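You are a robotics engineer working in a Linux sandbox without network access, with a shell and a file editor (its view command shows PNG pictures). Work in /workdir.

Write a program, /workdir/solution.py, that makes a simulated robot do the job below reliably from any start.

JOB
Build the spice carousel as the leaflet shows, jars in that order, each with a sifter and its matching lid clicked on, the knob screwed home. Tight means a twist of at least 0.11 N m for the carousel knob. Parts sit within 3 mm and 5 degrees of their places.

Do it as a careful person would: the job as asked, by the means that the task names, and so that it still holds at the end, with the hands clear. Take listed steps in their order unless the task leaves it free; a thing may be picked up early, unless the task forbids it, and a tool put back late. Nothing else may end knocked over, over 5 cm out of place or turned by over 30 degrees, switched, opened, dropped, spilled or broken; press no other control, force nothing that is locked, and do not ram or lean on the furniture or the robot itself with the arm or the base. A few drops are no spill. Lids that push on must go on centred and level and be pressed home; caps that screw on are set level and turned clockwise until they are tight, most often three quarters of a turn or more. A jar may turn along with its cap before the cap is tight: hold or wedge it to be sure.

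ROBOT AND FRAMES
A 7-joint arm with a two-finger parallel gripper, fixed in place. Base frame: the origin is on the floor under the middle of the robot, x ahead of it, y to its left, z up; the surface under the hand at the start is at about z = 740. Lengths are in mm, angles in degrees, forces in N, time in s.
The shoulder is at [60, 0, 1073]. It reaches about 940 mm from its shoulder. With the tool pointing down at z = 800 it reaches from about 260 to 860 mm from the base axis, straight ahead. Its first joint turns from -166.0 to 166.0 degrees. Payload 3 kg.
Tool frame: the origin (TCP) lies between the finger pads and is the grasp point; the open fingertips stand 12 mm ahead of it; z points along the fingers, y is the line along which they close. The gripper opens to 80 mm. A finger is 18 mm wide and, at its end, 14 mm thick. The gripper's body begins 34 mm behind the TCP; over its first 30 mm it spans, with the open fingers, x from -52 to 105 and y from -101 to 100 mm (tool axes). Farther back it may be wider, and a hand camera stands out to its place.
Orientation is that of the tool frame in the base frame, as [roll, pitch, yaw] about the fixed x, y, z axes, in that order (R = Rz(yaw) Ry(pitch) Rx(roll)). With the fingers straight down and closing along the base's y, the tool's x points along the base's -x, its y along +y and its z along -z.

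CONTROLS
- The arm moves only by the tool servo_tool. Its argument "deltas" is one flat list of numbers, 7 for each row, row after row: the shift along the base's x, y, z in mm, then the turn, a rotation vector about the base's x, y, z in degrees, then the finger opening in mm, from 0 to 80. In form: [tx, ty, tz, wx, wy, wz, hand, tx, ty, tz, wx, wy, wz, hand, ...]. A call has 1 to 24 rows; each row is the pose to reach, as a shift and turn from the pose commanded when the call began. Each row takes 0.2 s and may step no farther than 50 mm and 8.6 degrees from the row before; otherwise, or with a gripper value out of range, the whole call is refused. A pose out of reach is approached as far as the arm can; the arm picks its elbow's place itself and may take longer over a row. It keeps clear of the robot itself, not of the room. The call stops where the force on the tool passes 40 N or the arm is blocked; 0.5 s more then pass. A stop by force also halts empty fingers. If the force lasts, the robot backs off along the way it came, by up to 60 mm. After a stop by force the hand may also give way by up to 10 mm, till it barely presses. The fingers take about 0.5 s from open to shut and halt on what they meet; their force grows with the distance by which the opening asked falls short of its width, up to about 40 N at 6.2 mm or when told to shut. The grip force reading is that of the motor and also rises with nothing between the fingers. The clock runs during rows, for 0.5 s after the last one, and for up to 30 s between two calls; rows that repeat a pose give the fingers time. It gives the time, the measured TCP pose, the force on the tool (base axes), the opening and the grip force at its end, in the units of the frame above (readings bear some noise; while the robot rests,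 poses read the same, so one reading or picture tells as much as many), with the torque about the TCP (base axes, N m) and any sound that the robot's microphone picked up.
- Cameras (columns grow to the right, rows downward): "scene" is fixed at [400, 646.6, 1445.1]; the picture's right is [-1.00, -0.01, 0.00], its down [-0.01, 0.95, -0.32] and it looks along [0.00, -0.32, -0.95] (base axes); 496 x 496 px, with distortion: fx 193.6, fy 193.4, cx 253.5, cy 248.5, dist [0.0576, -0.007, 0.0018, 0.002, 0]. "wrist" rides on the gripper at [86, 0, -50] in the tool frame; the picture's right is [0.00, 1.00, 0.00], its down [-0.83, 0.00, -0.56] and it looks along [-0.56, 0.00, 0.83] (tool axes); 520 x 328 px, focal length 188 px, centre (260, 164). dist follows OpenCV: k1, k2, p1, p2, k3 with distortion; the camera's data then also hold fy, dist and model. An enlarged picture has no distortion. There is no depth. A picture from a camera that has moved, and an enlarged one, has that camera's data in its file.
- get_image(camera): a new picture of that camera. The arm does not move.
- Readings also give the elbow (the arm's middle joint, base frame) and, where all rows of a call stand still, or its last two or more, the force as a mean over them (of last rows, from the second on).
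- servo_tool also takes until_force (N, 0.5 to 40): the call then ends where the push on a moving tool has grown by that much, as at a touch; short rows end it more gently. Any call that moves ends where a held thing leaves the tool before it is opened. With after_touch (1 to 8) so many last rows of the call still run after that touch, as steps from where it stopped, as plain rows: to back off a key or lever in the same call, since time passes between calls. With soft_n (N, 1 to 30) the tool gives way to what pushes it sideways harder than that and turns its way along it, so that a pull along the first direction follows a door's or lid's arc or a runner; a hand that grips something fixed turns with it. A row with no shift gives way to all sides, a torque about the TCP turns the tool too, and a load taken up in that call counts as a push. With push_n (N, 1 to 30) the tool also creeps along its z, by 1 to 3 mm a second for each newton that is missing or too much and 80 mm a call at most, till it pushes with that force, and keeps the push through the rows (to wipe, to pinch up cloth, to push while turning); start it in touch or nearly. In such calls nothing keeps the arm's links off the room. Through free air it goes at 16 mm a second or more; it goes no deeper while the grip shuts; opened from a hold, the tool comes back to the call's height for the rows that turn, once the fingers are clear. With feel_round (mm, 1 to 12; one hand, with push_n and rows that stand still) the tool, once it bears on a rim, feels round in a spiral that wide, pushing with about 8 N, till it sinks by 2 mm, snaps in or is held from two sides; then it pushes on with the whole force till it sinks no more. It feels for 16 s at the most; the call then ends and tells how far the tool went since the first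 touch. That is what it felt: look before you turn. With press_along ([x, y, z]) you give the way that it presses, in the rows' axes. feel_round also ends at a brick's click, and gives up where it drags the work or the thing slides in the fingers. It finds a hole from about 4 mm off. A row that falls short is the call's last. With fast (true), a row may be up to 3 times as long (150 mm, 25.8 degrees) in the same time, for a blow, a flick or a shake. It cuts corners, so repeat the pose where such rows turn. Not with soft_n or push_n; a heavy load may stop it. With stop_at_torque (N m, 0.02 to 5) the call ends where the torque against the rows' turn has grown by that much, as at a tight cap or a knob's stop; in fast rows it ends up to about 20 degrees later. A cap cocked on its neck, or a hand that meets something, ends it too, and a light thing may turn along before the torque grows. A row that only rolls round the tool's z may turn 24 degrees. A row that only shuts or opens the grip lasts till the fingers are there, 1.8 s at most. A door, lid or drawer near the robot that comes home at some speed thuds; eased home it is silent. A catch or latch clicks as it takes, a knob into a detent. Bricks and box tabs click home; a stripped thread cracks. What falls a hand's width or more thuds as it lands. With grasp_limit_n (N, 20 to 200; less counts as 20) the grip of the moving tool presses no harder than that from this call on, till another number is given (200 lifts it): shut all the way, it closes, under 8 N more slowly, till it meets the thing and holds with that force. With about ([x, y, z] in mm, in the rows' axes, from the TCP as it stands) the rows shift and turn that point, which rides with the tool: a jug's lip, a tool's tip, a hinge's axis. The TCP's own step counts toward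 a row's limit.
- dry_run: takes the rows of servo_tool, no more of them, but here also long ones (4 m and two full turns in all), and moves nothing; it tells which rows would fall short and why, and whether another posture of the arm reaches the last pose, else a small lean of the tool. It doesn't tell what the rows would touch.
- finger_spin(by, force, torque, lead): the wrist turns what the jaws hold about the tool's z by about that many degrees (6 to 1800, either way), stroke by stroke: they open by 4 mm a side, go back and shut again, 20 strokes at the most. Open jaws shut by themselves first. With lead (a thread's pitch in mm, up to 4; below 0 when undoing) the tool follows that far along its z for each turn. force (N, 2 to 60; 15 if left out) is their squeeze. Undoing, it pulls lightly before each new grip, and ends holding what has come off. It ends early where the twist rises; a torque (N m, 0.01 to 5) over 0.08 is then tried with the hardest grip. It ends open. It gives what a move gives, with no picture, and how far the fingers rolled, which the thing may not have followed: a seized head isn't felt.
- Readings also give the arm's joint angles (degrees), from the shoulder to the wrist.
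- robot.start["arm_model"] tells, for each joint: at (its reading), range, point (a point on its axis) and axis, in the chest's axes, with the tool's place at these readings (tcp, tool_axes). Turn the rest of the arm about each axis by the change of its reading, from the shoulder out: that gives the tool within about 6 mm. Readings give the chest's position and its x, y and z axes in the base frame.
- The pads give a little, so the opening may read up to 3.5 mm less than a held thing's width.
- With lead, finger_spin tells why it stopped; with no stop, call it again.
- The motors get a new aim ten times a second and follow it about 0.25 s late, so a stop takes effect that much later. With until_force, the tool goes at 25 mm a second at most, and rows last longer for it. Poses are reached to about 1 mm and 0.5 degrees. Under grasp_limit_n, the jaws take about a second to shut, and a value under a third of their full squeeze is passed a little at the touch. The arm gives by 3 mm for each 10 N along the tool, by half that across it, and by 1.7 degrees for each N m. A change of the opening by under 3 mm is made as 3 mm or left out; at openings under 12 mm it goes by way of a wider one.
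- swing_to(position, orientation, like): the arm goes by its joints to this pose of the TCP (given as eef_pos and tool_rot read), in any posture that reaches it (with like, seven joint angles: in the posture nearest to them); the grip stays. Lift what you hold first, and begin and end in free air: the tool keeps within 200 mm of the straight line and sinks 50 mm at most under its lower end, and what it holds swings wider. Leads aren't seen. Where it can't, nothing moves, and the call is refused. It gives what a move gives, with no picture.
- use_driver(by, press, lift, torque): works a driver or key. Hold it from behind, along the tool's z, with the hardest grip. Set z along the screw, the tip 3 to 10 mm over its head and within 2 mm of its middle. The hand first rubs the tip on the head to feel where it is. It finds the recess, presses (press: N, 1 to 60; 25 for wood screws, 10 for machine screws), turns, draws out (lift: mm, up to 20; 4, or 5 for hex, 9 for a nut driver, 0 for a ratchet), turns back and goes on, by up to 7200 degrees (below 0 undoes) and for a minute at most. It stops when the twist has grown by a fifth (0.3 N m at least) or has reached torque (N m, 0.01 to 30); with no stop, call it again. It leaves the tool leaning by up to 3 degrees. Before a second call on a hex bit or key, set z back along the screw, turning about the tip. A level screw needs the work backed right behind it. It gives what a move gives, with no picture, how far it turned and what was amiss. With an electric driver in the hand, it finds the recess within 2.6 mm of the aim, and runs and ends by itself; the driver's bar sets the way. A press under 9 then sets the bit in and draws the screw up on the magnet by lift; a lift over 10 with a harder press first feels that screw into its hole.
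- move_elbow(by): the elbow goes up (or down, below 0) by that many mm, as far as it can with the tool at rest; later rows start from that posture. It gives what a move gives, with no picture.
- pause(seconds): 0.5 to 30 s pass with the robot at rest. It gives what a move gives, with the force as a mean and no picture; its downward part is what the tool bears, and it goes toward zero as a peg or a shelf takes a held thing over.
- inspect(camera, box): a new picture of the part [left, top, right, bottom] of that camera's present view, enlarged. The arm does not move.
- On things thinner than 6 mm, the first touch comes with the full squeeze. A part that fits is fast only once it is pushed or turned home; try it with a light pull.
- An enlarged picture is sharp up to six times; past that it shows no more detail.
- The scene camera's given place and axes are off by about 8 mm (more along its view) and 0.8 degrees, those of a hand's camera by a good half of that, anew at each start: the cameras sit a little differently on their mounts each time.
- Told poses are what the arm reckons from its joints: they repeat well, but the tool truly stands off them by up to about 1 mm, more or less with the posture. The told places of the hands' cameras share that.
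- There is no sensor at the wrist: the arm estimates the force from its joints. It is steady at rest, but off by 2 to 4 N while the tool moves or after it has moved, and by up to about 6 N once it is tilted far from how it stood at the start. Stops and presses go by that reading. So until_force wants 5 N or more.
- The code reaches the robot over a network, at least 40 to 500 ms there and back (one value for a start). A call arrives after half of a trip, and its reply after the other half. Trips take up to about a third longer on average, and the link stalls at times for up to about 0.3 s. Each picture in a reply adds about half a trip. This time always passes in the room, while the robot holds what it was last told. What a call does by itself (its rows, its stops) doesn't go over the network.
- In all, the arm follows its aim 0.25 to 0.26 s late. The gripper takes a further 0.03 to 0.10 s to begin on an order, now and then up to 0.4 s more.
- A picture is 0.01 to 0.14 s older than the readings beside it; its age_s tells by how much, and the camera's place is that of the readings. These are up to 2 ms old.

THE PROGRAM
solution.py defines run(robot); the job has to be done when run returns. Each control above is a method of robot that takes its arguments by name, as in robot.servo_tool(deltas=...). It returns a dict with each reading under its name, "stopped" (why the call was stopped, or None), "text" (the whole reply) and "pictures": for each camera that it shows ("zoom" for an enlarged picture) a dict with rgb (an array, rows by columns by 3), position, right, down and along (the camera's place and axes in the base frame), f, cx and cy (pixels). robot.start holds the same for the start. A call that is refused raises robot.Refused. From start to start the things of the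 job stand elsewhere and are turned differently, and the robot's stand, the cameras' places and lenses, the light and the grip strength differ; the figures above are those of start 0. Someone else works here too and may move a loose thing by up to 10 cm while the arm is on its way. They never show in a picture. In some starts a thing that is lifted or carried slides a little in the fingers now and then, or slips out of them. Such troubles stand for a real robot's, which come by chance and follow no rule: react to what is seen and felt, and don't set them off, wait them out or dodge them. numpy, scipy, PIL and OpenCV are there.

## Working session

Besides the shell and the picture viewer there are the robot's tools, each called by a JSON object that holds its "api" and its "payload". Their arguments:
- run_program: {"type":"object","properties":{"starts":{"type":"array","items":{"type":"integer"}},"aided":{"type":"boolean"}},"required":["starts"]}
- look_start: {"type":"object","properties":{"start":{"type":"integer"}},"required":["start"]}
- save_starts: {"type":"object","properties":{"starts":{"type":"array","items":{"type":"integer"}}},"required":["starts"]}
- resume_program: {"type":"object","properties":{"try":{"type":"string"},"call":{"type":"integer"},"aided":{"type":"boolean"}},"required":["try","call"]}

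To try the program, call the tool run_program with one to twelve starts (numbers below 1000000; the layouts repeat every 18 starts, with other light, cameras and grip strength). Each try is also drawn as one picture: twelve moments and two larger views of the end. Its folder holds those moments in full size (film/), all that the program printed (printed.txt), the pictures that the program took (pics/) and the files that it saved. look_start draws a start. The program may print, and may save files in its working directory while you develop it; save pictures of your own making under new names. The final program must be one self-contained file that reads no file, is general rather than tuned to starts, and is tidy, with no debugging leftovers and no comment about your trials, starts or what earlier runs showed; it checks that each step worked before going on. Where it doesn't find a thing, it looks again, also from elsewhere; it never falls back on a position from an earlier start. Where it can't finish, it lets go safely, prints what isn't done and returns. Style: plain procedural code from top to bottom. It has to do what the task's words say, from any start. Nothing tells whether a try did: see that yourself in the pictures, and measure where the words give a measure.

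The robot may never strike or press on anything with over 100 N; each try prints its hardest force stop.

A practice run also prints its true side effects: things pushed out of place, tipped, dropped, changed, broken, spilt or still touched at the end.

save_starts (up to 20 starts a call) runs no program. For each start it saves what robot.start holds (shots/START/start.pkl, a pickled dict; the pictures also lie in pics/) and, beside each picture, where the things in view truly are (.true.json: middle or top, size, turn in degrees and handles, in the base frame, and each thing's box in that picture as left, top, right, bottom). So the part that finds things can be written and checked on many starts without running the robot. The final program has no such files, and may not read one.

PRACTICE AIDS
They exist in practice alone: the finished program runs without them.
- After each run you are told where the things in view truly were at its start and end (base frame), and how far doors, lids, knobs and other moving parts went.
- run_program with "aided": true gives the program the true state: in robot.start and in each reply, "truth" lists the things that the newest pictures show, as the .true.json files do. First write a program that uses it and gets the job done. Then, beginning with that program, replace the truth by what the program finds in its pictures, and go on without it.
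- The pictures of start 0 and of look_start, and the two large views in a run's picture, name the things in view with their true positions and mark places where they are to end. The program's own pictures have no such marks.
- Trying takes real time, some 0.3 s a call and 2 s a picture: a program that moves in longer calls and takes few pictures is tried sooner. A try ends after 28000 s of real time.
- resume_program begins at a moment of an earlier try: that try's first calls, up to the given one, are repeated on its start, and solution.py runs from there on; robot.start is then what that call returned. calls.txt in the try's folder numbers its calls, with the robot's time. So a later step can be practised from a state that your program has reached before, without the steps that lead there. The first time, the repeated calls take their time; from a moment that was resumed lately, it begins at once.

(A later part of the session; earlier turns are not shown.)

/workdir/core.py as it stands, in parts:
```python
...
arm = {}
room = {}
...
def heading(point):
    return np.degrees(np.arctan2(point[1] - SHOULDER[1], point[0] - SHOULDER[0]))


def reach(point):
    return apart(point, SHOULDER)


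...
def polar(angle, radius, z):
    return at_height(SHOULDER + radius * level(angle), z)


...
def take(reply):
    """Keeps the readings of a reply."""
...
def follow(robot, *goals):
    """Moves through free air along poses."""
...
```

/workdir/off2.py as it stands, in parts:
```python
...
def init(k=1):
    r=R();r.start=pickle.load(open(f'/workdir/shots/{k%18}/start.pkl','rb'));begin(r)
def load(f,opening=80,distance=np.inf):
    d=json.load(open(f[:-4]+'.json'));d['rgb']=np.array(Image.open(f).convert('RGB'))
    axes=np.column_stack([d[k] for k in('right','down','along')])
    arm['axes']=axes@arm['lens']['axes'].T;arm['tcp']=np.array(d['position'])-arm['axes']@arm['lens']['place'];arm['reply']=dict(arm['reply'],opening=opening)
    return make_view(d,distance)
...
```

View /workdir/runs/053_start89/film.png

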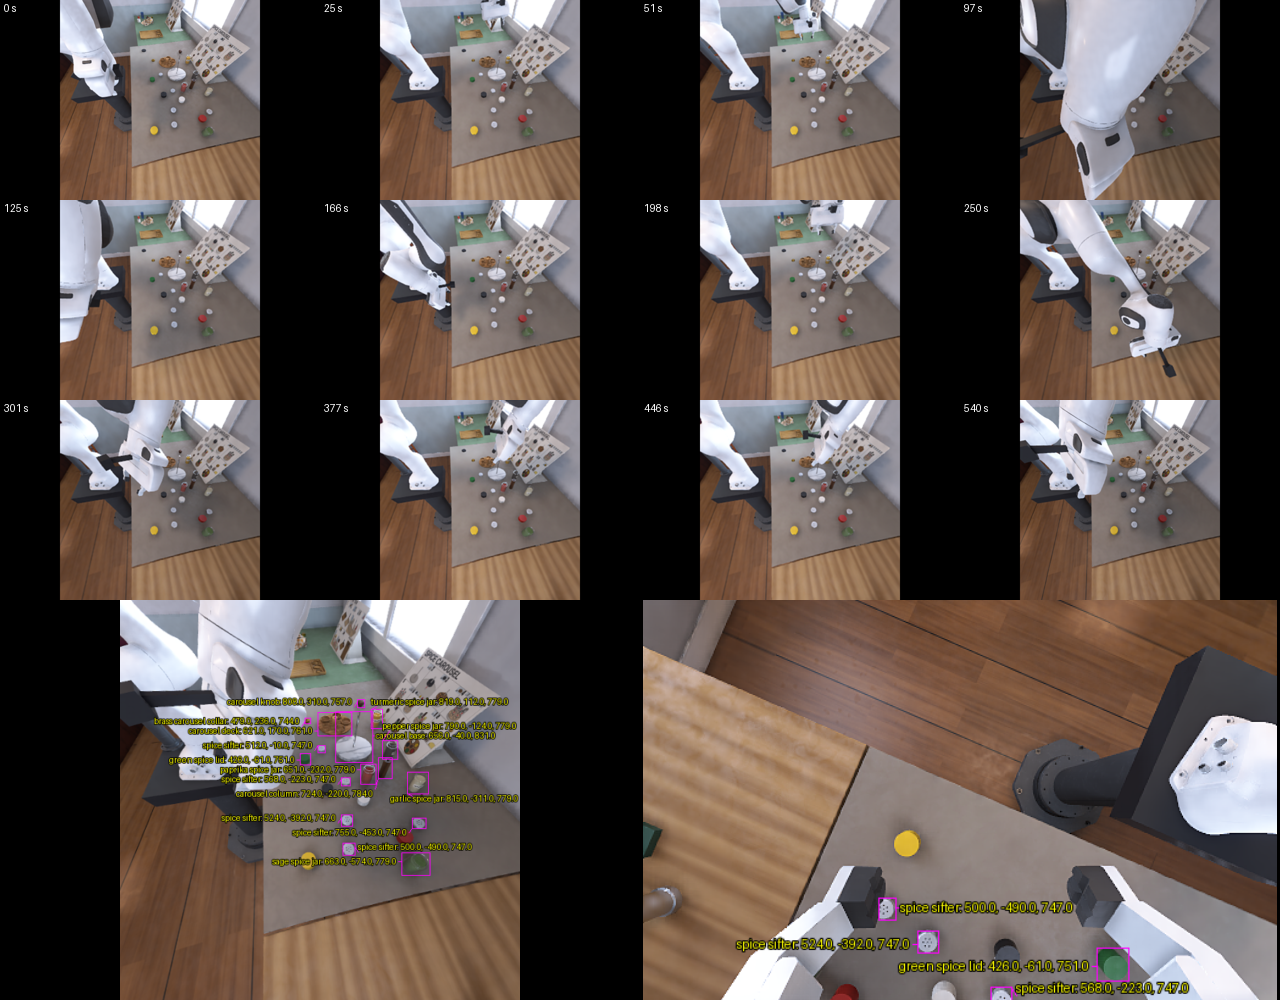

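```bash
cd /workdir && ls runs/053_start89/pics | tr '\n' ' ' | head -c 5000; echo; cat mont.py; cat devlog.py; cat mkresume.py; cat ed.py
```

```text
000_scene.json 000_scene.png 000_wrist.json 000_wrist.png 002_zoom.json 002_zoom.png 005_zoom.json 005_zoom.png 007_zoom.json 007_zoom.png 009_zoom.json 009_zoom.png 012_zoom.json 012_zoom.png 014_zoom.json 014_zoom.png 016_zoom.json 016_zoom.png 020_zoom.json 020_zoom.png 023_zoom.json 023_zoom.png 026_zoom.json 026_zoom.png 030_zoom.json 030_zoom.png 033_zoom.json 033_zoom.png 035_zoom.json 035_zoom.png 038_zoom.json 038_zoom.png 040_zoom.json 040_zoom.png 043_zoom.json 043_zoom.png 047_zoom.json 047_zoom.png 051_wrist.json 051_wrist.png 055_zoom.json 055_zoom.png 058_zoom.json 058_zoom.png 060_zoom.json 060_zoom.png 062_zoom.json 062_zoom.png 066_zoom.json 066_zoom.png 070_zoom.json 070_zoom.png 073_zoom.json 073_zoom.png 077_zoom.json 077_zoom.png 079_zoom.json 079_zoom.png 082_zoom.json 082_zoom.png 084_zoom.json 084_zoom.png 086_zoom.json 086_zoom.png 091_zoom.json 091_zoom.png 095_zoom.json 095_zoom.png 098_zoom.json 098_zoom.png 102_zoom.json 102_zoom.png 105_zoom.json 105_zoom.png 109_zoom.json 109_zoom.png 115_zoom.json 115_zoom.png 118_zoom.json 118_zoom.png 122_zoom.json 122_zoom.png 124_zoom.json 124_zoom.png 127_zoom.json 127_zoom.png 131_zoom.json 131_zoom.png 134_zoom.json 134_zoom.png 136_zoom.json 136_zoom.png 141_zoom.json 141_zoom.png 144_zoom.json 144_zoom.png 146_zoom.json 146_zoom.png 150_zoom.json 150_zoom.png 153_zoom.json 153_zoom.png 161_zoom.json 161_zoom.png 163_zoom.json 163_zoom.png 172_zoom.json 172_zoom.png 175_zoom.json 175_zoom.png 178_zoom.json 178_zoom.png 180_zoom.json 180_zoom.png 182_zoom.json 182_zoom.png 184_zoom.json 184_zoom.png 187_zoom.json 187_zoom.png 189_zoom.json 189_zoom.png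 191_zoom.json 191_zoom.png 195_zoom.json 195_zoom.png 199_zoom.json 199_zoom.png 202_zoom.json 202_zoom.png 204_zoom.json 204_zoom.png 209_zoom.json 209_zoom.png 211_zoom.json 211_zoom.png 216_zoom.json 216_zoom.png 218_zoom.json 218_zoom.png 222_zoom.json 222_zoom.png 224_zoom.json 224_zoom.png 231_zoom.json 231_zoom.png 233_zoom.json 233_zoom.png 235_zoom.json 235_zoom.png 238_zoom.json 238_zoom.png 240_zoom.json 240_zoom.png 244_zoom.json 244_zoom.png 247_zoom.json 247_zoom.png 251_zoom.json 251_zoom.png 254_zoom.json 254_zoom.png 257_zoom.json 257_zoom.png 259_zoom.json 259_zoom.png 263_zoom.json 263_zoom.png 269_zoom.json 269_zoom.png 271_zoom.json 271_zoom.png 273_zoom.json 273_zoom.png 275_zoom.json 275_zoom.png 277_zoom.json 277_zoom.png 282_zoom.json 282_zoom.png 285_zoom.json 285_zoom.png 288_zoom.json 288_zoom.png 291_zoom.json 291_zoom.png 294_zoom.json 294_zoom.png 299_zoom.json 299_zoom.png 304_zoom.json 304_zoom.png 306_zoom.json 306_zoom.png 309_zoom.json 309_zoom.png 311_zoom.json 311_zoom.png 313_zoom.json 313_zoom.png 
import sys,cv2,numpy as np
def mont(ims,cols,scale=1.0):
    ims=[cv2.resize(i,None,fx=scale,fy=scale,interpolation=cv2.INTER_CUBIC if scale>1 else cv2.INTER_AREA) for i in ims]
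    h=max(i.shape[0] for i in ims);w=max(i.shape[1] for i in ims)
    rows=(len(ims)+cols-1)//cols
    M=np.zeros((rows*h,cols*w,3),np.uint8)
    for k,i in enumerate(ims):
        M[k//cols*h:k//cols*h+i.shape[0],k%cols*w:k%cols*w+i.shape[1]]=i
    return M
if __name__=='__main__':
    out,cols,scale=sys.argv[1],int(sys.argv[2]),float(sys.argv[3])
    cv2.imwrite(out,mont([cv2.imread(f) for f in sys.argv[4:]],cols,scale))


# ---- development logging (not part of the final program)
import traceback, time as _time
_log = open('log.txt', 'w')
def L(*a):
    print(f"{arm.get('reply',{}).get('time',0):6.1f} c{_calls[0]:<4d}", *a, file=_log, flush=True)
_calls = [0]; _pics = [0]
def _r(x, n=1): return np.round(np.asarray(x, float), n).tolist()
_take = take
def take(reply):
    _take(reply)
    extra = [l[:110] for l in reply['text'].split('\n') if l.startswith(('stopped', 'heard', 'felt', 'fingers rolled', 'the '))]
    if extra: L('   !', _r(arm['tcp']), 'F', reply['wrist_force'], 'open', reply['opening'], extra)
    return reply
class _Robot:
    def __init__(s, r): s._r = r
    def __getattr__(s, k):
        v = getattr(s._r, k)
        if k in ('start', 'Refused'): return v
        def f(**kw):
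            _calls[0] += 1
            out = v(**kw)
            if k == 'move_elbow': L('   elbow', arm['reply']['joint angles'], '->', out['joint angles'], _r(np.array(out['eef_pos']) - arm['tcp']))
            return out
        return f
def _wrap(name, before=None, after=None):
    g = globals()[name]
    def f(*a, **k):
        if before: before(*a, **k)
        out = g(*a, **k)
        if after: after(out, *a, **k)
        return out
    globals()[name] = f
_quiet = [False]
_wrap('sightings', lambda *a: _quiet.__setitem__(0, True), lambda o, v, n: _quiet.__setitem__(0, False))
_wrap('find', None, lambda o, r, n, v: L('found', {m: _r(things[m][:2], 0) for m in n}))
_wrap('suspects', None, lambda o, v, n: L('suspects', n, '%.0f' % heading(v['place']), [_r(s[:2], 0) for s in o]))
_wrap('examine', lambda *a: _quiet.__setitem__(0, True), lambda o, r, n, s: (_quiet.__setitem__(0, False), L('   examine', n, 'score %.2f' % o[0], _r(o[1][:5], 0), 'tilt %.0f' % tilt_of(o[1]))))
_wrap('locate', None, lambda o, v, sh, p, span: _quiet[0] or L('   see', sh, span, 'score %.2f' % o[0], 'd', _r((o[1] - p)[[0, 1, 5]], 2), _r((o[1] - p)[3:5]) if tilt_of(p) else ''))
_wrap('fit_load', None, lambda o, v, sh: L('   held', sh, 'score %.2f' % o[0], 'd', _r((o[1][:3] - arm['tcp'] - foot_offset()) @ attitude(arm['yaw'], 0) * (-1, 1, -1), 2), 'tilt', _r(np.r_[o[1][3:5], 0] @ attitude(arm['yaw'], 0))[:2]))
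_wrap('calibrate', None, lambda o, r: L('calib', _r(arm['camera error'], 2)))
_wrap('find_leaflet', None, lambda o, r: L('leaflet', _r(o[0], 0), _r(o[1][1], 2)))
_wrap('plan_grip', None, lambda o, n, p: L('pick', n, _r(things[n][:3], 0), 'r%.0f' % reach(things[n]), o and ('turn %.0f lean %.0f' % (o['yaw'] - heading(things[n]), o['lean']), _r(o['offset']), round(o['turn']), round(o['tilt']))))
_wrap('touch_down', None, lambda o, r, z, *a, **k: L('   down left %.1f' % o, 'foot %.1f' % (arm['tcp'][2] + foot_offset()[2] - TABLE), 'F', arm['reply']['wrist_force'], 'open', arm['reply']['opening']))
_wrap('line_up', None, lambda o, r, n: L('   over turn %.0f lean %.1f' % (arm['yaw'] - heading(arm['tcp']), arm['lean']), 'F', arm['reply']['wrist_force'], 'open', arm['reply']['opening']))
_wrap('set_down', lambda *a, **k: L('set_down', arm['load']['name']))
_wrap('free_hand', lambda r: L('TROUBLE', traceback.format_exc().strip().split('\n')[-1], [l.split()[-1] for l in traceback.format_exc().split('\n') if l.startswith('  File') and not l.endswith(' f')], _r(arm['tcp']), arm['reply']['opening']))
_wrap('in_place', None, lambda o, r, n: L('PLACED' if o else 'NOT PLACED', n))
import pickle as _pickle, copy as _copy
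_states = {}
def _save(r, n):
    a = dict(arm, reply={k: v for k, v in arm['reply'].items() if k != 'pictures'})
    _states[_calls[0]] = _copy.deepcopy((n, a, room, things))
    _pickle.dump(_states, open('states.pkl', 'wb'))
    L('STATE', n)
_wrap('put_on', _save)
_follow = follow
def follow(robot, *goals):
    try:
        _follow(robot, *goals)
    except Trouble:
        L('   SHORT', [(_r(p), round(y - heading(p)), round(l)) for p, y, l in goals], 'at', _r(arm['tcp']), round(arm['yaw'] - heading(arm['tcp'])), round(arm['lean']), arm['reply']['joint angles'])
        raise
_run = run
def run(robot):
    _run(_Robot(robot))
    L('END', len(room['mounted']), {n: _r(things[n][:2]) for n in ('base',) if n in things})
"""mkresume.py TRY CALL [extra.py]: builds solution.py that restores the state saved at CALL."""
import sys,pickle,base64
t,c=sys.argv[1],int(sys.argv[2])
S=pickle.load(open(f'/workdir/runs/{t}/states.pkl','rb'))
assert c in S, {k:v[0] for k,v in S.items()}
b=base64.b64encode(pickle.dumps(S[c])).decode()
out=open('/workdir/core.py').read()+open('/workdir/devlog.py').read()+f'''
import base64 as _b64
def begin(robot):
    n, a, r, t = _pickle.loads(_b64.b64decode("{b}"))
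    arm.update(a); room.update(r); things.update(t); _calls[0] = {c}
def survey(robot): pass
_mount = mount
def mount(robot, name):
    if name not in room['mounted'] and len(room['mounted']) < _UNTIL: _mount(robot, name)
_UNTIL = 99
'''
if len(sys.argv)>3: out+=open(sys.argv[3]).read()
open('/workdir/solution.py','w').write(out)
print('resume',t,c,S[c][0])
class Ed:
    def __init__(s,f='core.py'): s.f=f; s.t=open(f).read()
    def rep(s,a,b,n=1):
        assert s.t.count(a)==n,(a,s.t.count(a)); s.t=s.t.replace(a,b)
    def func(s,name,new):
        a=s.t.index('def '+name+'('); b=s.t.find('\n\n\n',a)
        s.t=s.t[:a]+new.strip('\n')+(s.t[b:] if b>0 else '\n')
    def before(s,name,new):
        a=s.t.index('def '+name+'('); s.t=s.t[:a]+new.strip('\n')+'\n\n\n'+s.t[a:]
    def drop(s,name):
        a=s.t.index('def '+name+'('); b=s.t.find('\n\n\n',a); s.t=s.t[:a]+s.t[b+3:]
    def save(s): open(s.f,'w').write(s.t)
```

```bash
cd /workdir; tail -30 runs/053_start96/calls.txt
```

```text
151 282.0 s servo_tool
152 287.1 s servo_tool
153 288.4 s servo_tool
154 288.5 s inspect
155 290.1 s inspect
156 291.1 s servo_tool
157 295.4 s servo_tool
158 296.5 s servo_tool
159 299.4 s servo_tool
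160 300.8 s servo_tool
161 302.6 s servo_tool
162 304.1 s servo_tool
163 304.2 s inspect
164 307.5 s servo_tool
165 308.4 s move_elbow
166 309.7 s servo_tool
167 309.9 s inspect
168 311.4 s servo_tool
169 311.5 s inspect
170 314.9 s servo_tool
171 316.4 s servo_tool
172 317.7 s servo_tool
173 320.9 s servo_tool
174 322.0 s servo_tool
175 322.9 s servo_tool
176 324.0 s servo_tool
177 324.9 s servo_tool
178 333.8 s servo_tool
179 335.0 s servo_tool
180 337.0 s servo_tool
```

```bash
cd /workdir && P=runs/053_start89/pics; python3 mont.py /tmp/m89.png 4 0.62 $P/055_zoom.png $P/058_zoom.png $P/060_zoom.png $P/062_zoom.png $P/066_zoom.png $P/070_zoom.png $P/073_zoom.png $P/077_zoom.png $P/079_zoom.png $P/082_zoom.png $P/084_zoom.png $P/086_zoom.png $P/091_zoom.png $P/095_zoom.png $P/098_zoom.png $P/102_zoom.png $P/105_zoom.png $P/109_zoom.png $P/115_zoom.png $P/118_zoom.png; python3 - <<'E'
import json,glob
for f in sorted(glob.glob('/workdir/runs/053_start89/pics/*.json'))[:62]:
    d=json.load(open(f)); print(f[-13:], [round(v) for v in d['position']], round(d['f']), [round(v,2) for v in d['along']])
E
```

```text
00_scene.json [401, -644, 1286] 210 [0.11, 0.54, -0.84]
00_wrist.json [161, -332, 1058] 188 [0.56, -0.0, -0.83]
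002_zoom.json [-159, -591, 1140] 292 [0.01, -0.0, -1.0]
005_zoom.json [3, -628, 1140] 292 [-0.0, -0.0, -1.0]
007_zoom.json [167, -621, 1140] 292 [0.0, 0.0, -1.0]
009_zoom.json [322, -572, 1140] 292 [0.01, 0.0, -1.0]
012_zoom.json [462, -484, 1140] 292 [0.0, -0.0, -1.0]
014_zoom.json [574, -364, 1140] 292 [0.0, 0.0, -1.0]
016_zoom.json [651, -219, 1140] 292 [0.0, 0.01, -1.0]
020_zoom.json [688, -60, 1140] 292 [-0.0, 0.01, -1.0]
023_zoom.json [680, 107, 1140] 292 [0.0, -0.0, -1.0]
026_zoom.json [631, 263, 1140] 292 [0.0, 0.01, -1.0]
030_zoom.json [545, 403, 1140] 292 [-0.01, -0.0, -1.0]
033_zoom.json [517, 133, 1130] 541 [0.31, 0.09, -0.95]
035_zoom.json [537, 322, 1050] 499 [0.25, -0.51, -0.83]
038_zoom.json [620, 137, 1038] 372 [-0.02, 0.16, -0.99]
040_zoom.json [588, 159, 1061] 407 [0.01, 0.0, -1.0]
043_zoom.json [758, 177, 1130] 572 [-0.41, -0.05, -0.91]
047_zoom.json [687, -48, 1140] 292 [-0.0, 0.0, -1.0]
51_wrist.json [513, -31, 1071] 188 [0.56, -0.04, -0.83]
055_zoom.json [255, -599, 1140] 292 [0.0, 0.0, -1.0]
058_zoom.json [239, -446, 1140] 1131 [0.0, 0.0, -1.0]
060_zoom.json [234, -447, 1140] 1130 [0.0, 0.0, -1.0]
062_zoom.json [217, -454, 1139] 1130 [0.0, 0.0, -1.0]
066_zoom.json [127, -627, 1141] 292 [0.0, 0.0, -1.0]
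070_zoom.json [125, -476, 1140] 1131 [0.0, -0.0, -1.0]
073_zoom.json [71, -481, 1140] 1130 [0.0, -0.0, -1.0]
077_zoom.json [127, -475, 1141] 1130 [0.0, -0.0, -1.0]
079_zoom.json [376, -546, 1140] 292 [0.01, 0.0, -1.0]
082_zoom.json [478, -610, 1140] 1130 [-0.0, -0.0, -1.0]
084_zoom.json [309, -410, 1141] 1130 [0.0, 0.0, -1.0]
086_zoom.json [309, -411, 1140] 1130 [0.0, 0.0, -1.0]
091_zoom.json [304, -279, 935] 913 [-0.16, -0.0, -0.99]
095_zoom.json [307, -293, 935] 904 [-0.16, 0.0, -0.99]
098_zoom.json [308, -278, 936] 913 [-0.16, 0.0, -0.99]
102_zoom.json [296, -289, 935] 908 [-0.16, 0.0, -0.99]
105_zoom.json [294, -297, 936] 910 [-0.16, -0.0, -0.99]
109_zoom.json [293, -304, 935] 903 [-0.16, -0.0, -0.99]
115_zoom.json [689, -43, 1139] 292 [-0.0, 0.0, -1.0]
118_zoom.json [378, -544, 1140] 292 [0.01, 0.0, -1.0]
122_zoom.json [256, -438, 1140] 1130 [0.0, -0.0, -1.0]
124_zoom.json [480, -609, 1140] 1130 [0.01, 0.0, -1.0]
127_zoom.json [319, -404, 1141] 1130 [0.0, 0.0, -1.0]
131_zoom.json [540, -711, 917] 825 [-0.0, 0.41, -0.91]
134_zoom.json [525, -698, 934] 902 [0.0, 0.16, -0.99]
136_zoom.json [527, -700, 899] 958 [0.0, 0.16, -0.99]
141_zoom.json [526, -700, 934] 905 [0.0, 0.16, -0.99]
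144_zoom.json [537, -701, 933] 904 [-0.01, 0.16, -0.99]
146_zoom.json [538, -700, 899] 1035 [-0.01, 0.16, -0.99]
150_zoom.json [538, -701, 933] 912 [0.0, 0.16, -0.99]
153_zoom.json [535, -701, 898] 1034 [-0.01, 0.16, -0.99]
161_zoom.json [536, -701, 935] 917 [-0.01, 0.15, -0.99]
163_zoom.json [536, -701, 899] 1031 [0.0, 0.16, -0.99]
172_zoom.json [688, -44, 1140] 292 [-0.0, 0.01, -1.0]
175_zoom.json [436, -505, 1140] 292 [0.0, 0.0, -1.0]
178_zoom.json [297, -417, 1140] 1130 [0.01, 0.01, -1.0]
180_zoom.json [427, -608, 1140] 1130 [-0.0, 0.0, -1.0]
182_zoom.json [400, -337, 1141] 1130 [0.01, -0.0, -1.0]
184_zoom.json [323, -574, 1140] 292 [0.0, 0.01, -1.0]
187_zoom.json [274, -430, 1140] 1130 [0.01, -0.0, -1.0]
189_zoom.json [266, -434, 1140] 1130 [0.0, 0.0, -1.0]
191_zoom.json [210, -457, 1140] 1130 [0.0, 0.0, -1.0]
```

View /tmp/m89.png

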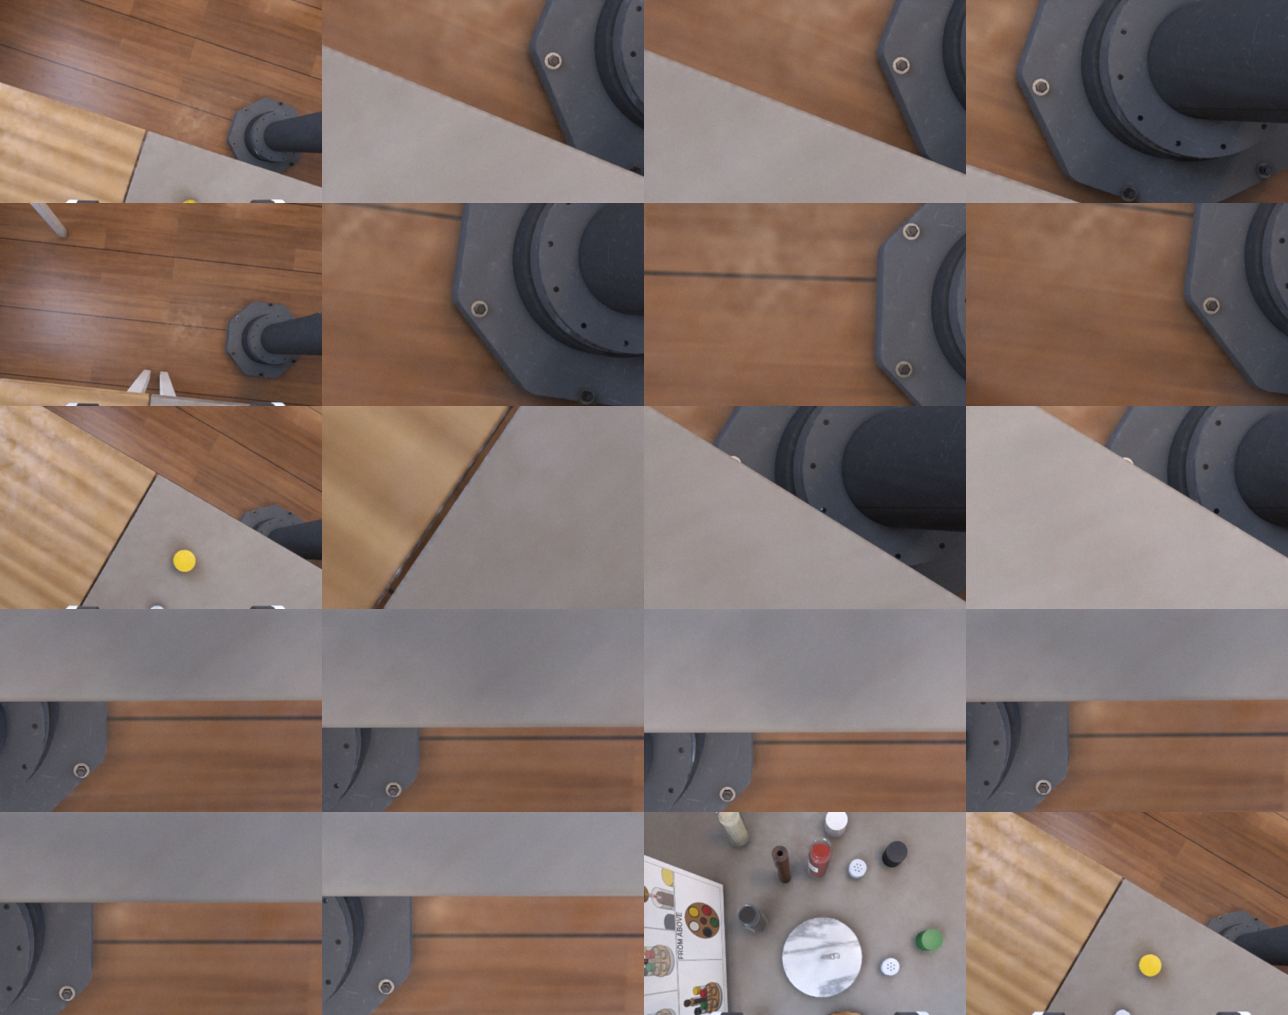

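```bash
cd /workdir && P=runs/053_start89/pics; python3 mont.py /tmp/m89.png 2 1.2 $P/026_zoom.png $P/030_zoom.png $P/131_zoom.png $P/136_zoom.png; cat off2.py; cat m5.py | head -60
```

```text
import pickle,json,glob,re,time,sys
from PIL import Image
exec(open('/workdir/core.py').read())
class R: pass
def init(k=1):
    r=R();r.start=pickle.load(open(f'/workdir/shots/{k%18}/start.pkl','rb'));begin(r)
def load(f,opening=80,distance=np.inf):
    d=json.load(open(f[:-4]+'.json'));d['rgb']=np.array(Image.open(f).convert('RGB'))
    axes=np.column_stack([d[k] for k in('right','down','along')])
    arm['axes']=axes@arm['lens']['axes'].T;arm['tcp']=np.array(d['position'])-arm['axes']@arm['lens']['place'];arm['reply']=dict(arm['reply'],opening=opening)
    return make_view(d,distance)
def truth(k):
    T={}
    for f in glob.glob(f'/workdir/shots/{k%18}/pics/*.true.json'):
        d=json.load(open(f));d=d if isinstance(d,list) else d.get('things',d)
        for t in d: T[tuple(t['centre'])]=t['name']
    return T
exec(open('/workdir/m4.py').read().split("if __name__=='__main__':\n    from")[0])
if len(sys.argv)>3: exec(open(sys.argv[3]).read())
mode,half=sys.argv[1],int(sys.argv[2])
rng=np.random.default_rng(half); res=[]; t0=time.time()
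for i,name,k,v,q in bench(mode,part=slice(half,40,2)):
    m=on_axis(q,39); vis=in_sight(v,hoops('jar',q)).mean()
    if mode=='zoom':
        look=lambda *a:v
        s,p=examine(None,name,m+level(rng.uniform(0,360))*rng.uniform(10,30))
        ok=apart(on_axis(p,39),m)<6.5 and turn_of(p)[:,2]@turn_of(q)[:,2]>.98
        res.append((ok,s,vis))
        if not ok or s<.42: print(i,name,'ok' if ok else 'WRONG','%.2f vis %.1f like %.2f'%(s,vis,likeness(v,name,q)),'off %.0f cos %.2f'%(apart(on_axis(p,39),m),turn_of(p)[:,2]@turn_of(q)[:,2]),flush=True)
    else:
        spots=suspects(v,name); d=[round(apart(s,m)) for s in spots]
        res.append((bool(d) and d[0]<13,len(d),vis))
        if not res[-1][0]: print(i,name,'vis %.1f r %.0f'%(vis,reach(m)),d,flush=True)
r=np.array(res,float); print(mode,'ok',r[:,0].sum(),'of',len(r),np.percentile(r[:,1],[0,10,50]).round(2),'%.1fs each'%((time.time()-t0)/len(r)))
```

View /tmp/m89.png

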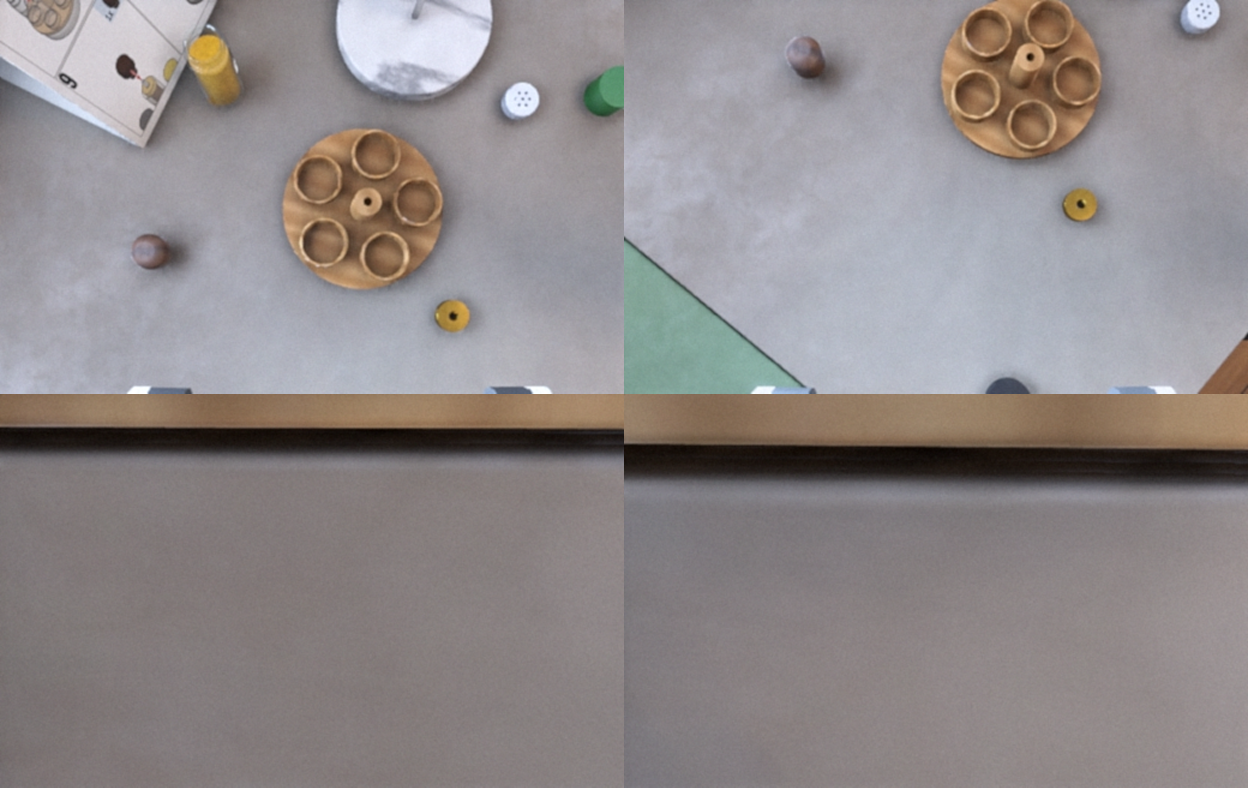

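View /workdir/runs/053_start96/film.png

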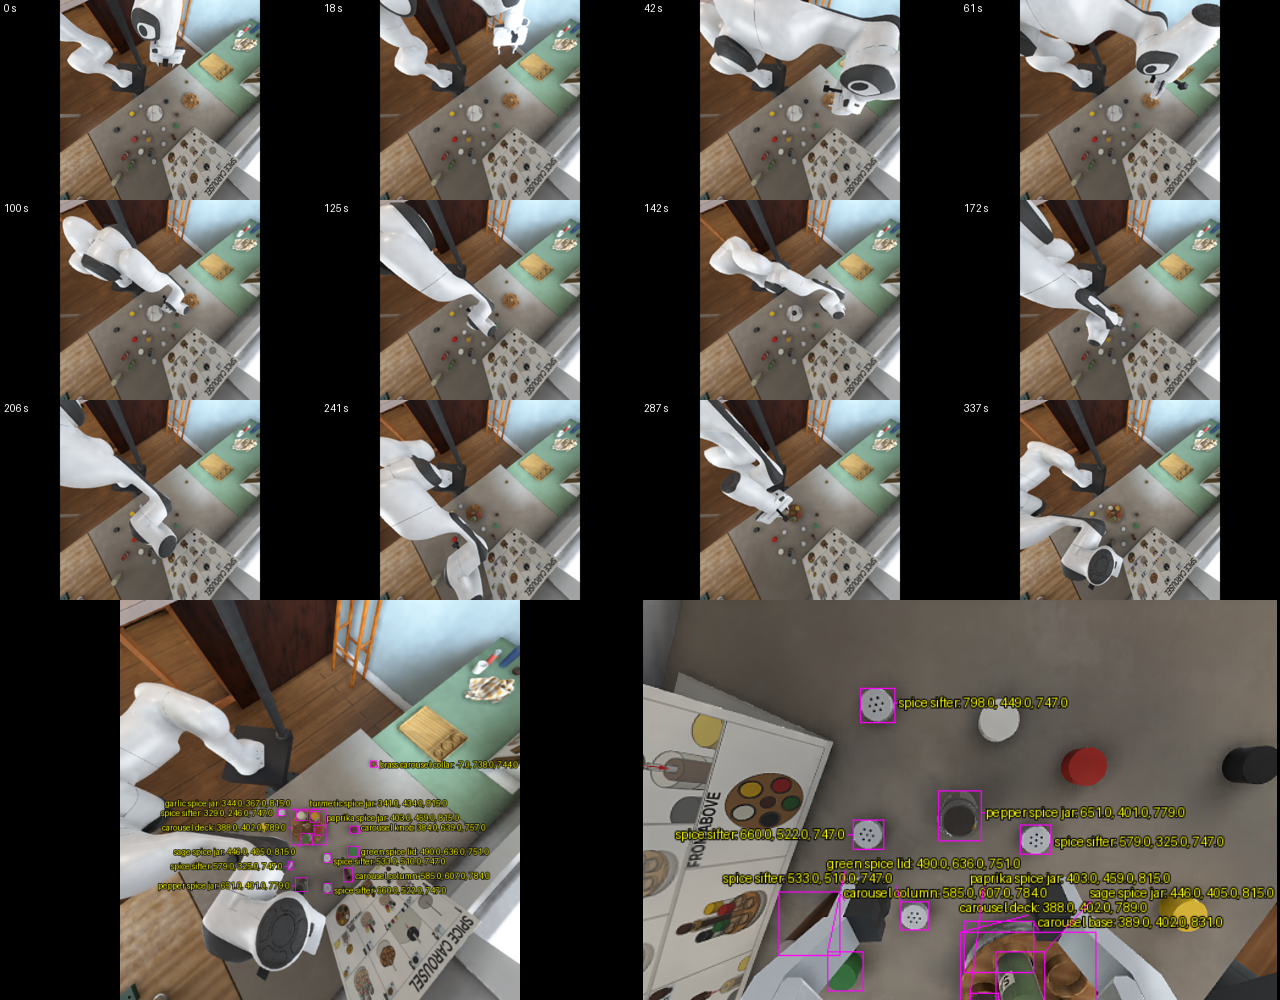

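```bash
cd /workdir && cp core.py core_v3.py && cat > solution.py <<'E'
def run(robot):
    s = robot.start
    print(s["text"])
E
python3 - <<'E'
import json,glob
for f in sorted(glob.glob('/workdir/runs/053_start96/pics/*.json'))[-8:]:
    d=json.load(open(f)); print(f[-13:], [round(v) for v in d['position']], round(d['f']), [round(v,2) for v in d['along']], [round(v,2) for v in d['right']])
E
```

```text
170_zoom.json [396, 431, 1036] 791 [-0.16, 0.01, -0.99] [-0.05, -1.0, -0.0]
174_zoom.json [972, 165, 966] 547 [-0.16, 0.01, -0.99] [-0.07, -1.0, -0.0]
176_zoom.json [973, 164, 925] 516 [-0.16, 0.01, -0.99] [-0.07, -1.0, -0.0]
183_zoom.json [362, 400, 1087] 376 [-0.08, -0.14, -0.99] [0.87, -0.5, 0.0]
184_zoom.json [362, 400, 1087] 1130 [-0.08, -0.14, -0.99] [0.86, -0.5, 0.0]
193_zoom.json [371, 417, 1038] 786 [-0.08, -0.14, -0.99] [0.86, -0.5, 0.0]
197_zoom.json [769, 447, 966] 550 [-0.12, -0.1, -0.99] [0.63, -0.78, -0.0]
199_zoom.json [768, 445, 924] 523 [-0.12, -0.1, -0.99] [0.63, -0.78, -0.0]
```

{"api": "resume_program", "payload": {"try": "053_start96", "call": 173}}

```text
start 96: the program ran to its end; ended at 321 s after 0 calls; force stops 0; side effects: spice jar pepper is still touched; picture: runs/054_start96/film.png
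truly, at the start (base frame, mm): carousel base middle [389.0, 402.0, 831.0], turned -88.0 degrees; glide ring middle [250.0, 515.0, 745.0], turned 74.0 degrees; carousel deck middle [216.0, 780.0, 761.0], turned -125.0 degrees; carousel column middle [585.0, 607.0, 784.0], turned -9.0 degrees; brass carousel collar middle [-7.0, 738.0, 744.0], turned 44.0 degrees; sage spice jar middle [819.0, 267.0, 779.0], turned -148.0 degrees; spice sifter middle [329.0, 246.0, 747.0], turned -133.0 degrees; paprika spice jar middle [765.0, 199.0, 779.0], turned -112.0 degrees; spice sifter middle [798.0, 449.0, 747.0], turned -99.0 degrees; turmeric spice jar middle [621.0, 383.0, 779.0], turned -121.0 degrees; spice sifter middle [660.0, 522.0, 747.0], turned 0.0 degrees; garlic spice jar middle [916.0, 167.0, 779.0], turned -59.0 degrees; spice sifter middle [579.0, 325.0, 747.0], turned 99.0 degrees; pepper spice jar middle [724.0, 409.0, 779.0], turned -142.0 degrees; spice sifter middle [533.0, 510.0, 747.0], turned 3.0 degrees; carousel knob middle [384.0, 639.0, 757.0], turned 140.0 degrees
truly, at the end (base frame, mm): carousel base middle [389.0, 402.0, 831.0], turned -88.0 degrees; carousel deck middle [388.0, 402.0, 789.0], turned -124.0 degrees; carousel column middle [585.0, 607.0, 784.0], turned -9.0 degrees; brass carousel collar middle [-7.0, 738.0, 744.0], turned 44.0 degrees; sage spice jar middle [446.0, 405.0, 815.0], turned 157.0 degrees; spice sifter middle [329.0, 246.0, 747.0], turned -133.0 degrees; paprika spice jar middle [403.0, 459.0, 815.0], turned -82.0 degrees; spice sifter middle [798.0, 449.0, 747.0], turned -99.0 degrees; turmeric spice jar middle [341.0, 434.0, 815.0], turned -1.0 degrees; spice sifter middle [660.0, 522.0, 747.0], turned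 0.0 degrees; garlic spice jar middle [344.0, 367.0, 815.0], turned 5.0 degrees; spice sifter middle [579.0, 325.0, 747.0], turned 99.0 degrees; pepper spice jar middle [650.0, 401.0, 981.0], turned 159.0 degrees; spice sifter middle [533.0, 510.0, 747.0], turned 3.0 degrees; carousel knob middle [384.0, 639.0, 757.0], turned 140.0 degrees; green spice lid middle [490.0, 636.0, 751.0], turned 146.0 degrees
time: 320.9
eef_pos: [650.6, 401.4, 999.0]
tool_rot: [-179.7, -25.2, -20.2]
wrist_force: [-0.5, -0.2, -1.5]
wrist_torque: [0.18, -0.04, 0.03]
opening: 44.2
finger_force: 30.4
joint angles: [163.5, -70.9, -91.2, 92.1, -96.0, 90.2, -84.5]
elbow: [370.0, -6.0, 1175.0]
out of reach, approached as far as the arm can: row 13 (row 13: joint 1 at its end (1 is at the shoulder); short by 4.0 mm and 3.0 degrees)
joints allow a turn about the tool's z of: [200.0, -120.0]
chest position: [-0.1, -0.1, 1073.2]
chest axes: [[1.0, 0.0, 0.0], [0.0, 1.0, 0.0], [0.0, 0.0, 1.0]]
```

```bash
cd /workdir && ls core.py core_v3.py && md5sum core.py core_v3.py
cat > mkexp.py <<'E'
"""mkexp.py LAYOUT exp.py: core + experiment that starts from a resumed call without saved state."""
import sys,pickle,base64
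exec(open('/workdir/off2.py').read())
init(int(sys.argv[1]))
b=base64.b64encode(pickle.dumps({k:arm[k] for k in('lens','model','camera error')})).decode()
open('/workdir/solution.py','w').write(open('/workdir/core.py').read()+f'''
import pickle,base64
def begin(robot):
    room.update(leaflet=None, mounted=[]); arm.update(pickle.loads(base64.b64decode("{b}"))); arm.update(grip=80.0, load=None, snapped=False); take(robot.start)
def show(t): print(t, np.round(arm['tcp']), 'r%.0f turn %.0f lean %.0f'%(reach(arm['tcp']),arm['yaw']-heading(arm['tcp']),arm['lean']), arm['reply']['joint angles'], arm['reply']['elbow'], arm['reply']['time'], arm['reply']['opening'])
'''+open(sys.argv[2]).read())
E
cat > x5.py <<'E'
def run(robot):
    begin(robot); arm['grip']=0.0; show('start')
    take(robot.move_elbow(by=150)); show('elbow')
    for r in (650,600,550,500,450):
        try: follow(robot,(polar(heading(arm['tcp']),r,1060),arm['yaw'],arm['lean']))
        except Trouble as t: print(t)
        show('in')
        take(robot.move_elbow(by=150)); show('  elbow')
E
python3 mkexp.py 6 x5.py; python3 - <<'E'
exec(open('/workdir/off2.py').read()); init(6); print(arm['model']['range'])
E
```

```text
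core.py
core_v3.py
16aa7dd42ac3bc095261c76c99ab06dc  core.py
16aa7dd42ac3bc095261c76c99ab06dc  core_v3.py
[[-164.  164.]
 [ -99.   99.]
 [-164.  164.]
 [   6.  174.]
 [-164.  164.]
 [ -33.  179.]
 [-209.  119.]]
```

{"api": "resume_program", "payload": {"try": "053_start96", "call": 173}}

```text
start 96: the program ran to its end; ended at 334 s after 11 calls; force stops 0; side effects: spice jar pepper is still touched; picture: runs/055_start96/film.png
truly, at the start (base frame, mm): carousel base middle [389.0, 402.0, 831.0], turned -88.0 degrees; glide ring middle [250.0, 515.0, 745.0], turned 74.0 degrees; carousel deck middle [216.0, 780.0, 761.0], turned -125.0 degrees; carousel column middle [585.0, 607.0, 784.0], turned -9.0 degrees; brass carousel collar middle [-7.0, 738.0, 744.0], turned 44.0 degrees; sage spice jar middle [819.0, 267.0, 779.0], turned -148.0 degrees; spice sifter middle [329.0, 246.0, 747.0], turned -133.0 degrees; paprika spice jar middle [765.0, 199.0, 779.0], turned -112.0 degrees; spice sifter middle [798.0, 449.0, 747.0], turned -99.0 degrees; turmeric spice jar middle [621.0, 383.0, 779.0], turned -121.0 degrees; spice sifter middle [660.0, 522.0, 747.0], turned 0.0 degrees; garlic spice jar middle [916.0, 167.0, 779.0], turned -59.0 degrees; spice sifter middle [579.0, 325.0, 747.0], turned 99.0 degrees; pepper spice jar middle [724.0, 409.0, 779.0], turned -142.0 degrees; spice sifter middle [533.0, 510.0, 747.0], turned 3.0 degrees; carousel knob middle [384.0, 639.0, 757.0], turned 140.0 degrees
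truly, at the end (base frame, mm): carousel base middle [389.0, 402.0, 831.0], turned -88.0 degrees; carousel deck middle [388.0, 402.0, 789.0], turned -124.0 degrees; carousel column middle [585.0, 607.0, 784.0], turned -9.0 degrees; brass carousel collar middle [-7.0, 738.0, 744.0], turned 44.0 degrees; sage spice jar middle [446.0, 405.0, 815.0], turned 157.0 degrees; spice sifter middle [329.0, 246.0, 747.0], turned -133.0 degrees; paprika spice jar middle [403.0, 459.0, 815.0], turned -82.0 degrees; spice sifter middle [798.0, 449.0, 747.0], turned -99.0 degrees; turmeric spice jar middle [341.0, 434.0, 815.0], turned -1.0 degrees; spice sifter middle [660.0, 522.0, 747.0], turned 0.0 degrees; garlic spice jar middle [344.0, 367.0, 815.0], turned 5.0 degrees; spice sifter middle [579.0, 325.0, 747.0], turned 99.0 degrees; pepper spice jar middle [438.0, 257.0, 1041.0], turned 159.0 degrees; spice sifter middle [533.0, 510.0, 747.0], turned 3.0 degrees; carousel knob middle [384.0, 639.0, 757.0], turned 140.0 degrees; green spice lid middle [490.0, 636.0, 751.0], turned 146.0 degrees
start [651. 401. 999.] r714 turn 126 lean 25 [163.5, -70.9, -91.2, 92.1, -96.0, 90.2, -84.5] [370.0, -6.0, 1175.0] 320.9 44.2
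elbow [651. 401. 999.] r714 turn 126 lean 25 [163.4, -70.9, -91.2, 92.1, -96.0, 90.1, -84.6] [370.0, -6.0, 1175.0] 321.9 44.2
in [ 598.  365. 1061.] r650 turn 125 lean 25 [153.9, -66.2, -82.4, 103.6, -89.9, 95.5, -81.9] [352.1, -52.0, 1211.0] 323.3 44.2
  elbow [ 598.  366. 1061.] r651 turn 126 lean 25 [159.3, -28.8, -110.7, 105.5, -56.9, 64.4, -89.5] [253.2, 9.0, 1336.0] 325.1 44.2
in [ 556.  337. 1060.] r600 turn 126 lean 25 [142.9, -23.9, -96.8, 116.8, -54.9, 60.8, -87.8] [219.0, -17.1, 1358.1] 326.3 44.2
  elbow [ 556.  337. 1060.] r600 turn 126 lean 25 [148.1, -14.1, -105.7, 118.0, -45.1, 54.0, -93.1] [186.0, 15.0, 1373.9] 327.5 44.2
in [ 515.  309. 1061.] r550 turn 126 lean 25 [143.9, 15.2, -107.5, 130.4, -10.1, 41.1, -115.5] [58.0, 97.8, 1383.8] 328.8 44.2
  elbow [ 515.  309. 1060.] r550 turn 126 lean 25 [151.7, 10.5, -114.6, 130.1, -17.5, 42.2, -110.3] [75.0, 77.0, 1389.9] 329.9 44.2
in [ 473.  281. 1060.] r500 turn 126 lean 25 [158.9, 24.8, -121.6, 140.0, 0.3, 39.5, -122.6] [-2.0, 99.0, 1378.0] 331.1 44.2
  elbow [ 473.  281. 1060.] r500 turn 126 lean 25 [163.7, 21.9, -126.3, 140.0, -5.0, 39.5, -118.7] [9.1, 84.1, 1383.9] 332.2 44.2
in [ 439.  258. 1060.] r458 turn 126 lean 25 [163.7, 34.7, -125.0, 146.8, 10.5, 40.7, -130.2] [-55.9, 104.0, 1360.0] 333.2 44.2
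  elbow [ 439.  258. 1060.] r458 turn 126 lean 25 [163.7, 34.6, -125.0, 146.8, 10.4, 40.7, -130.1] [-55.9, 104.0, 1360.0] 334.1 44.2
```

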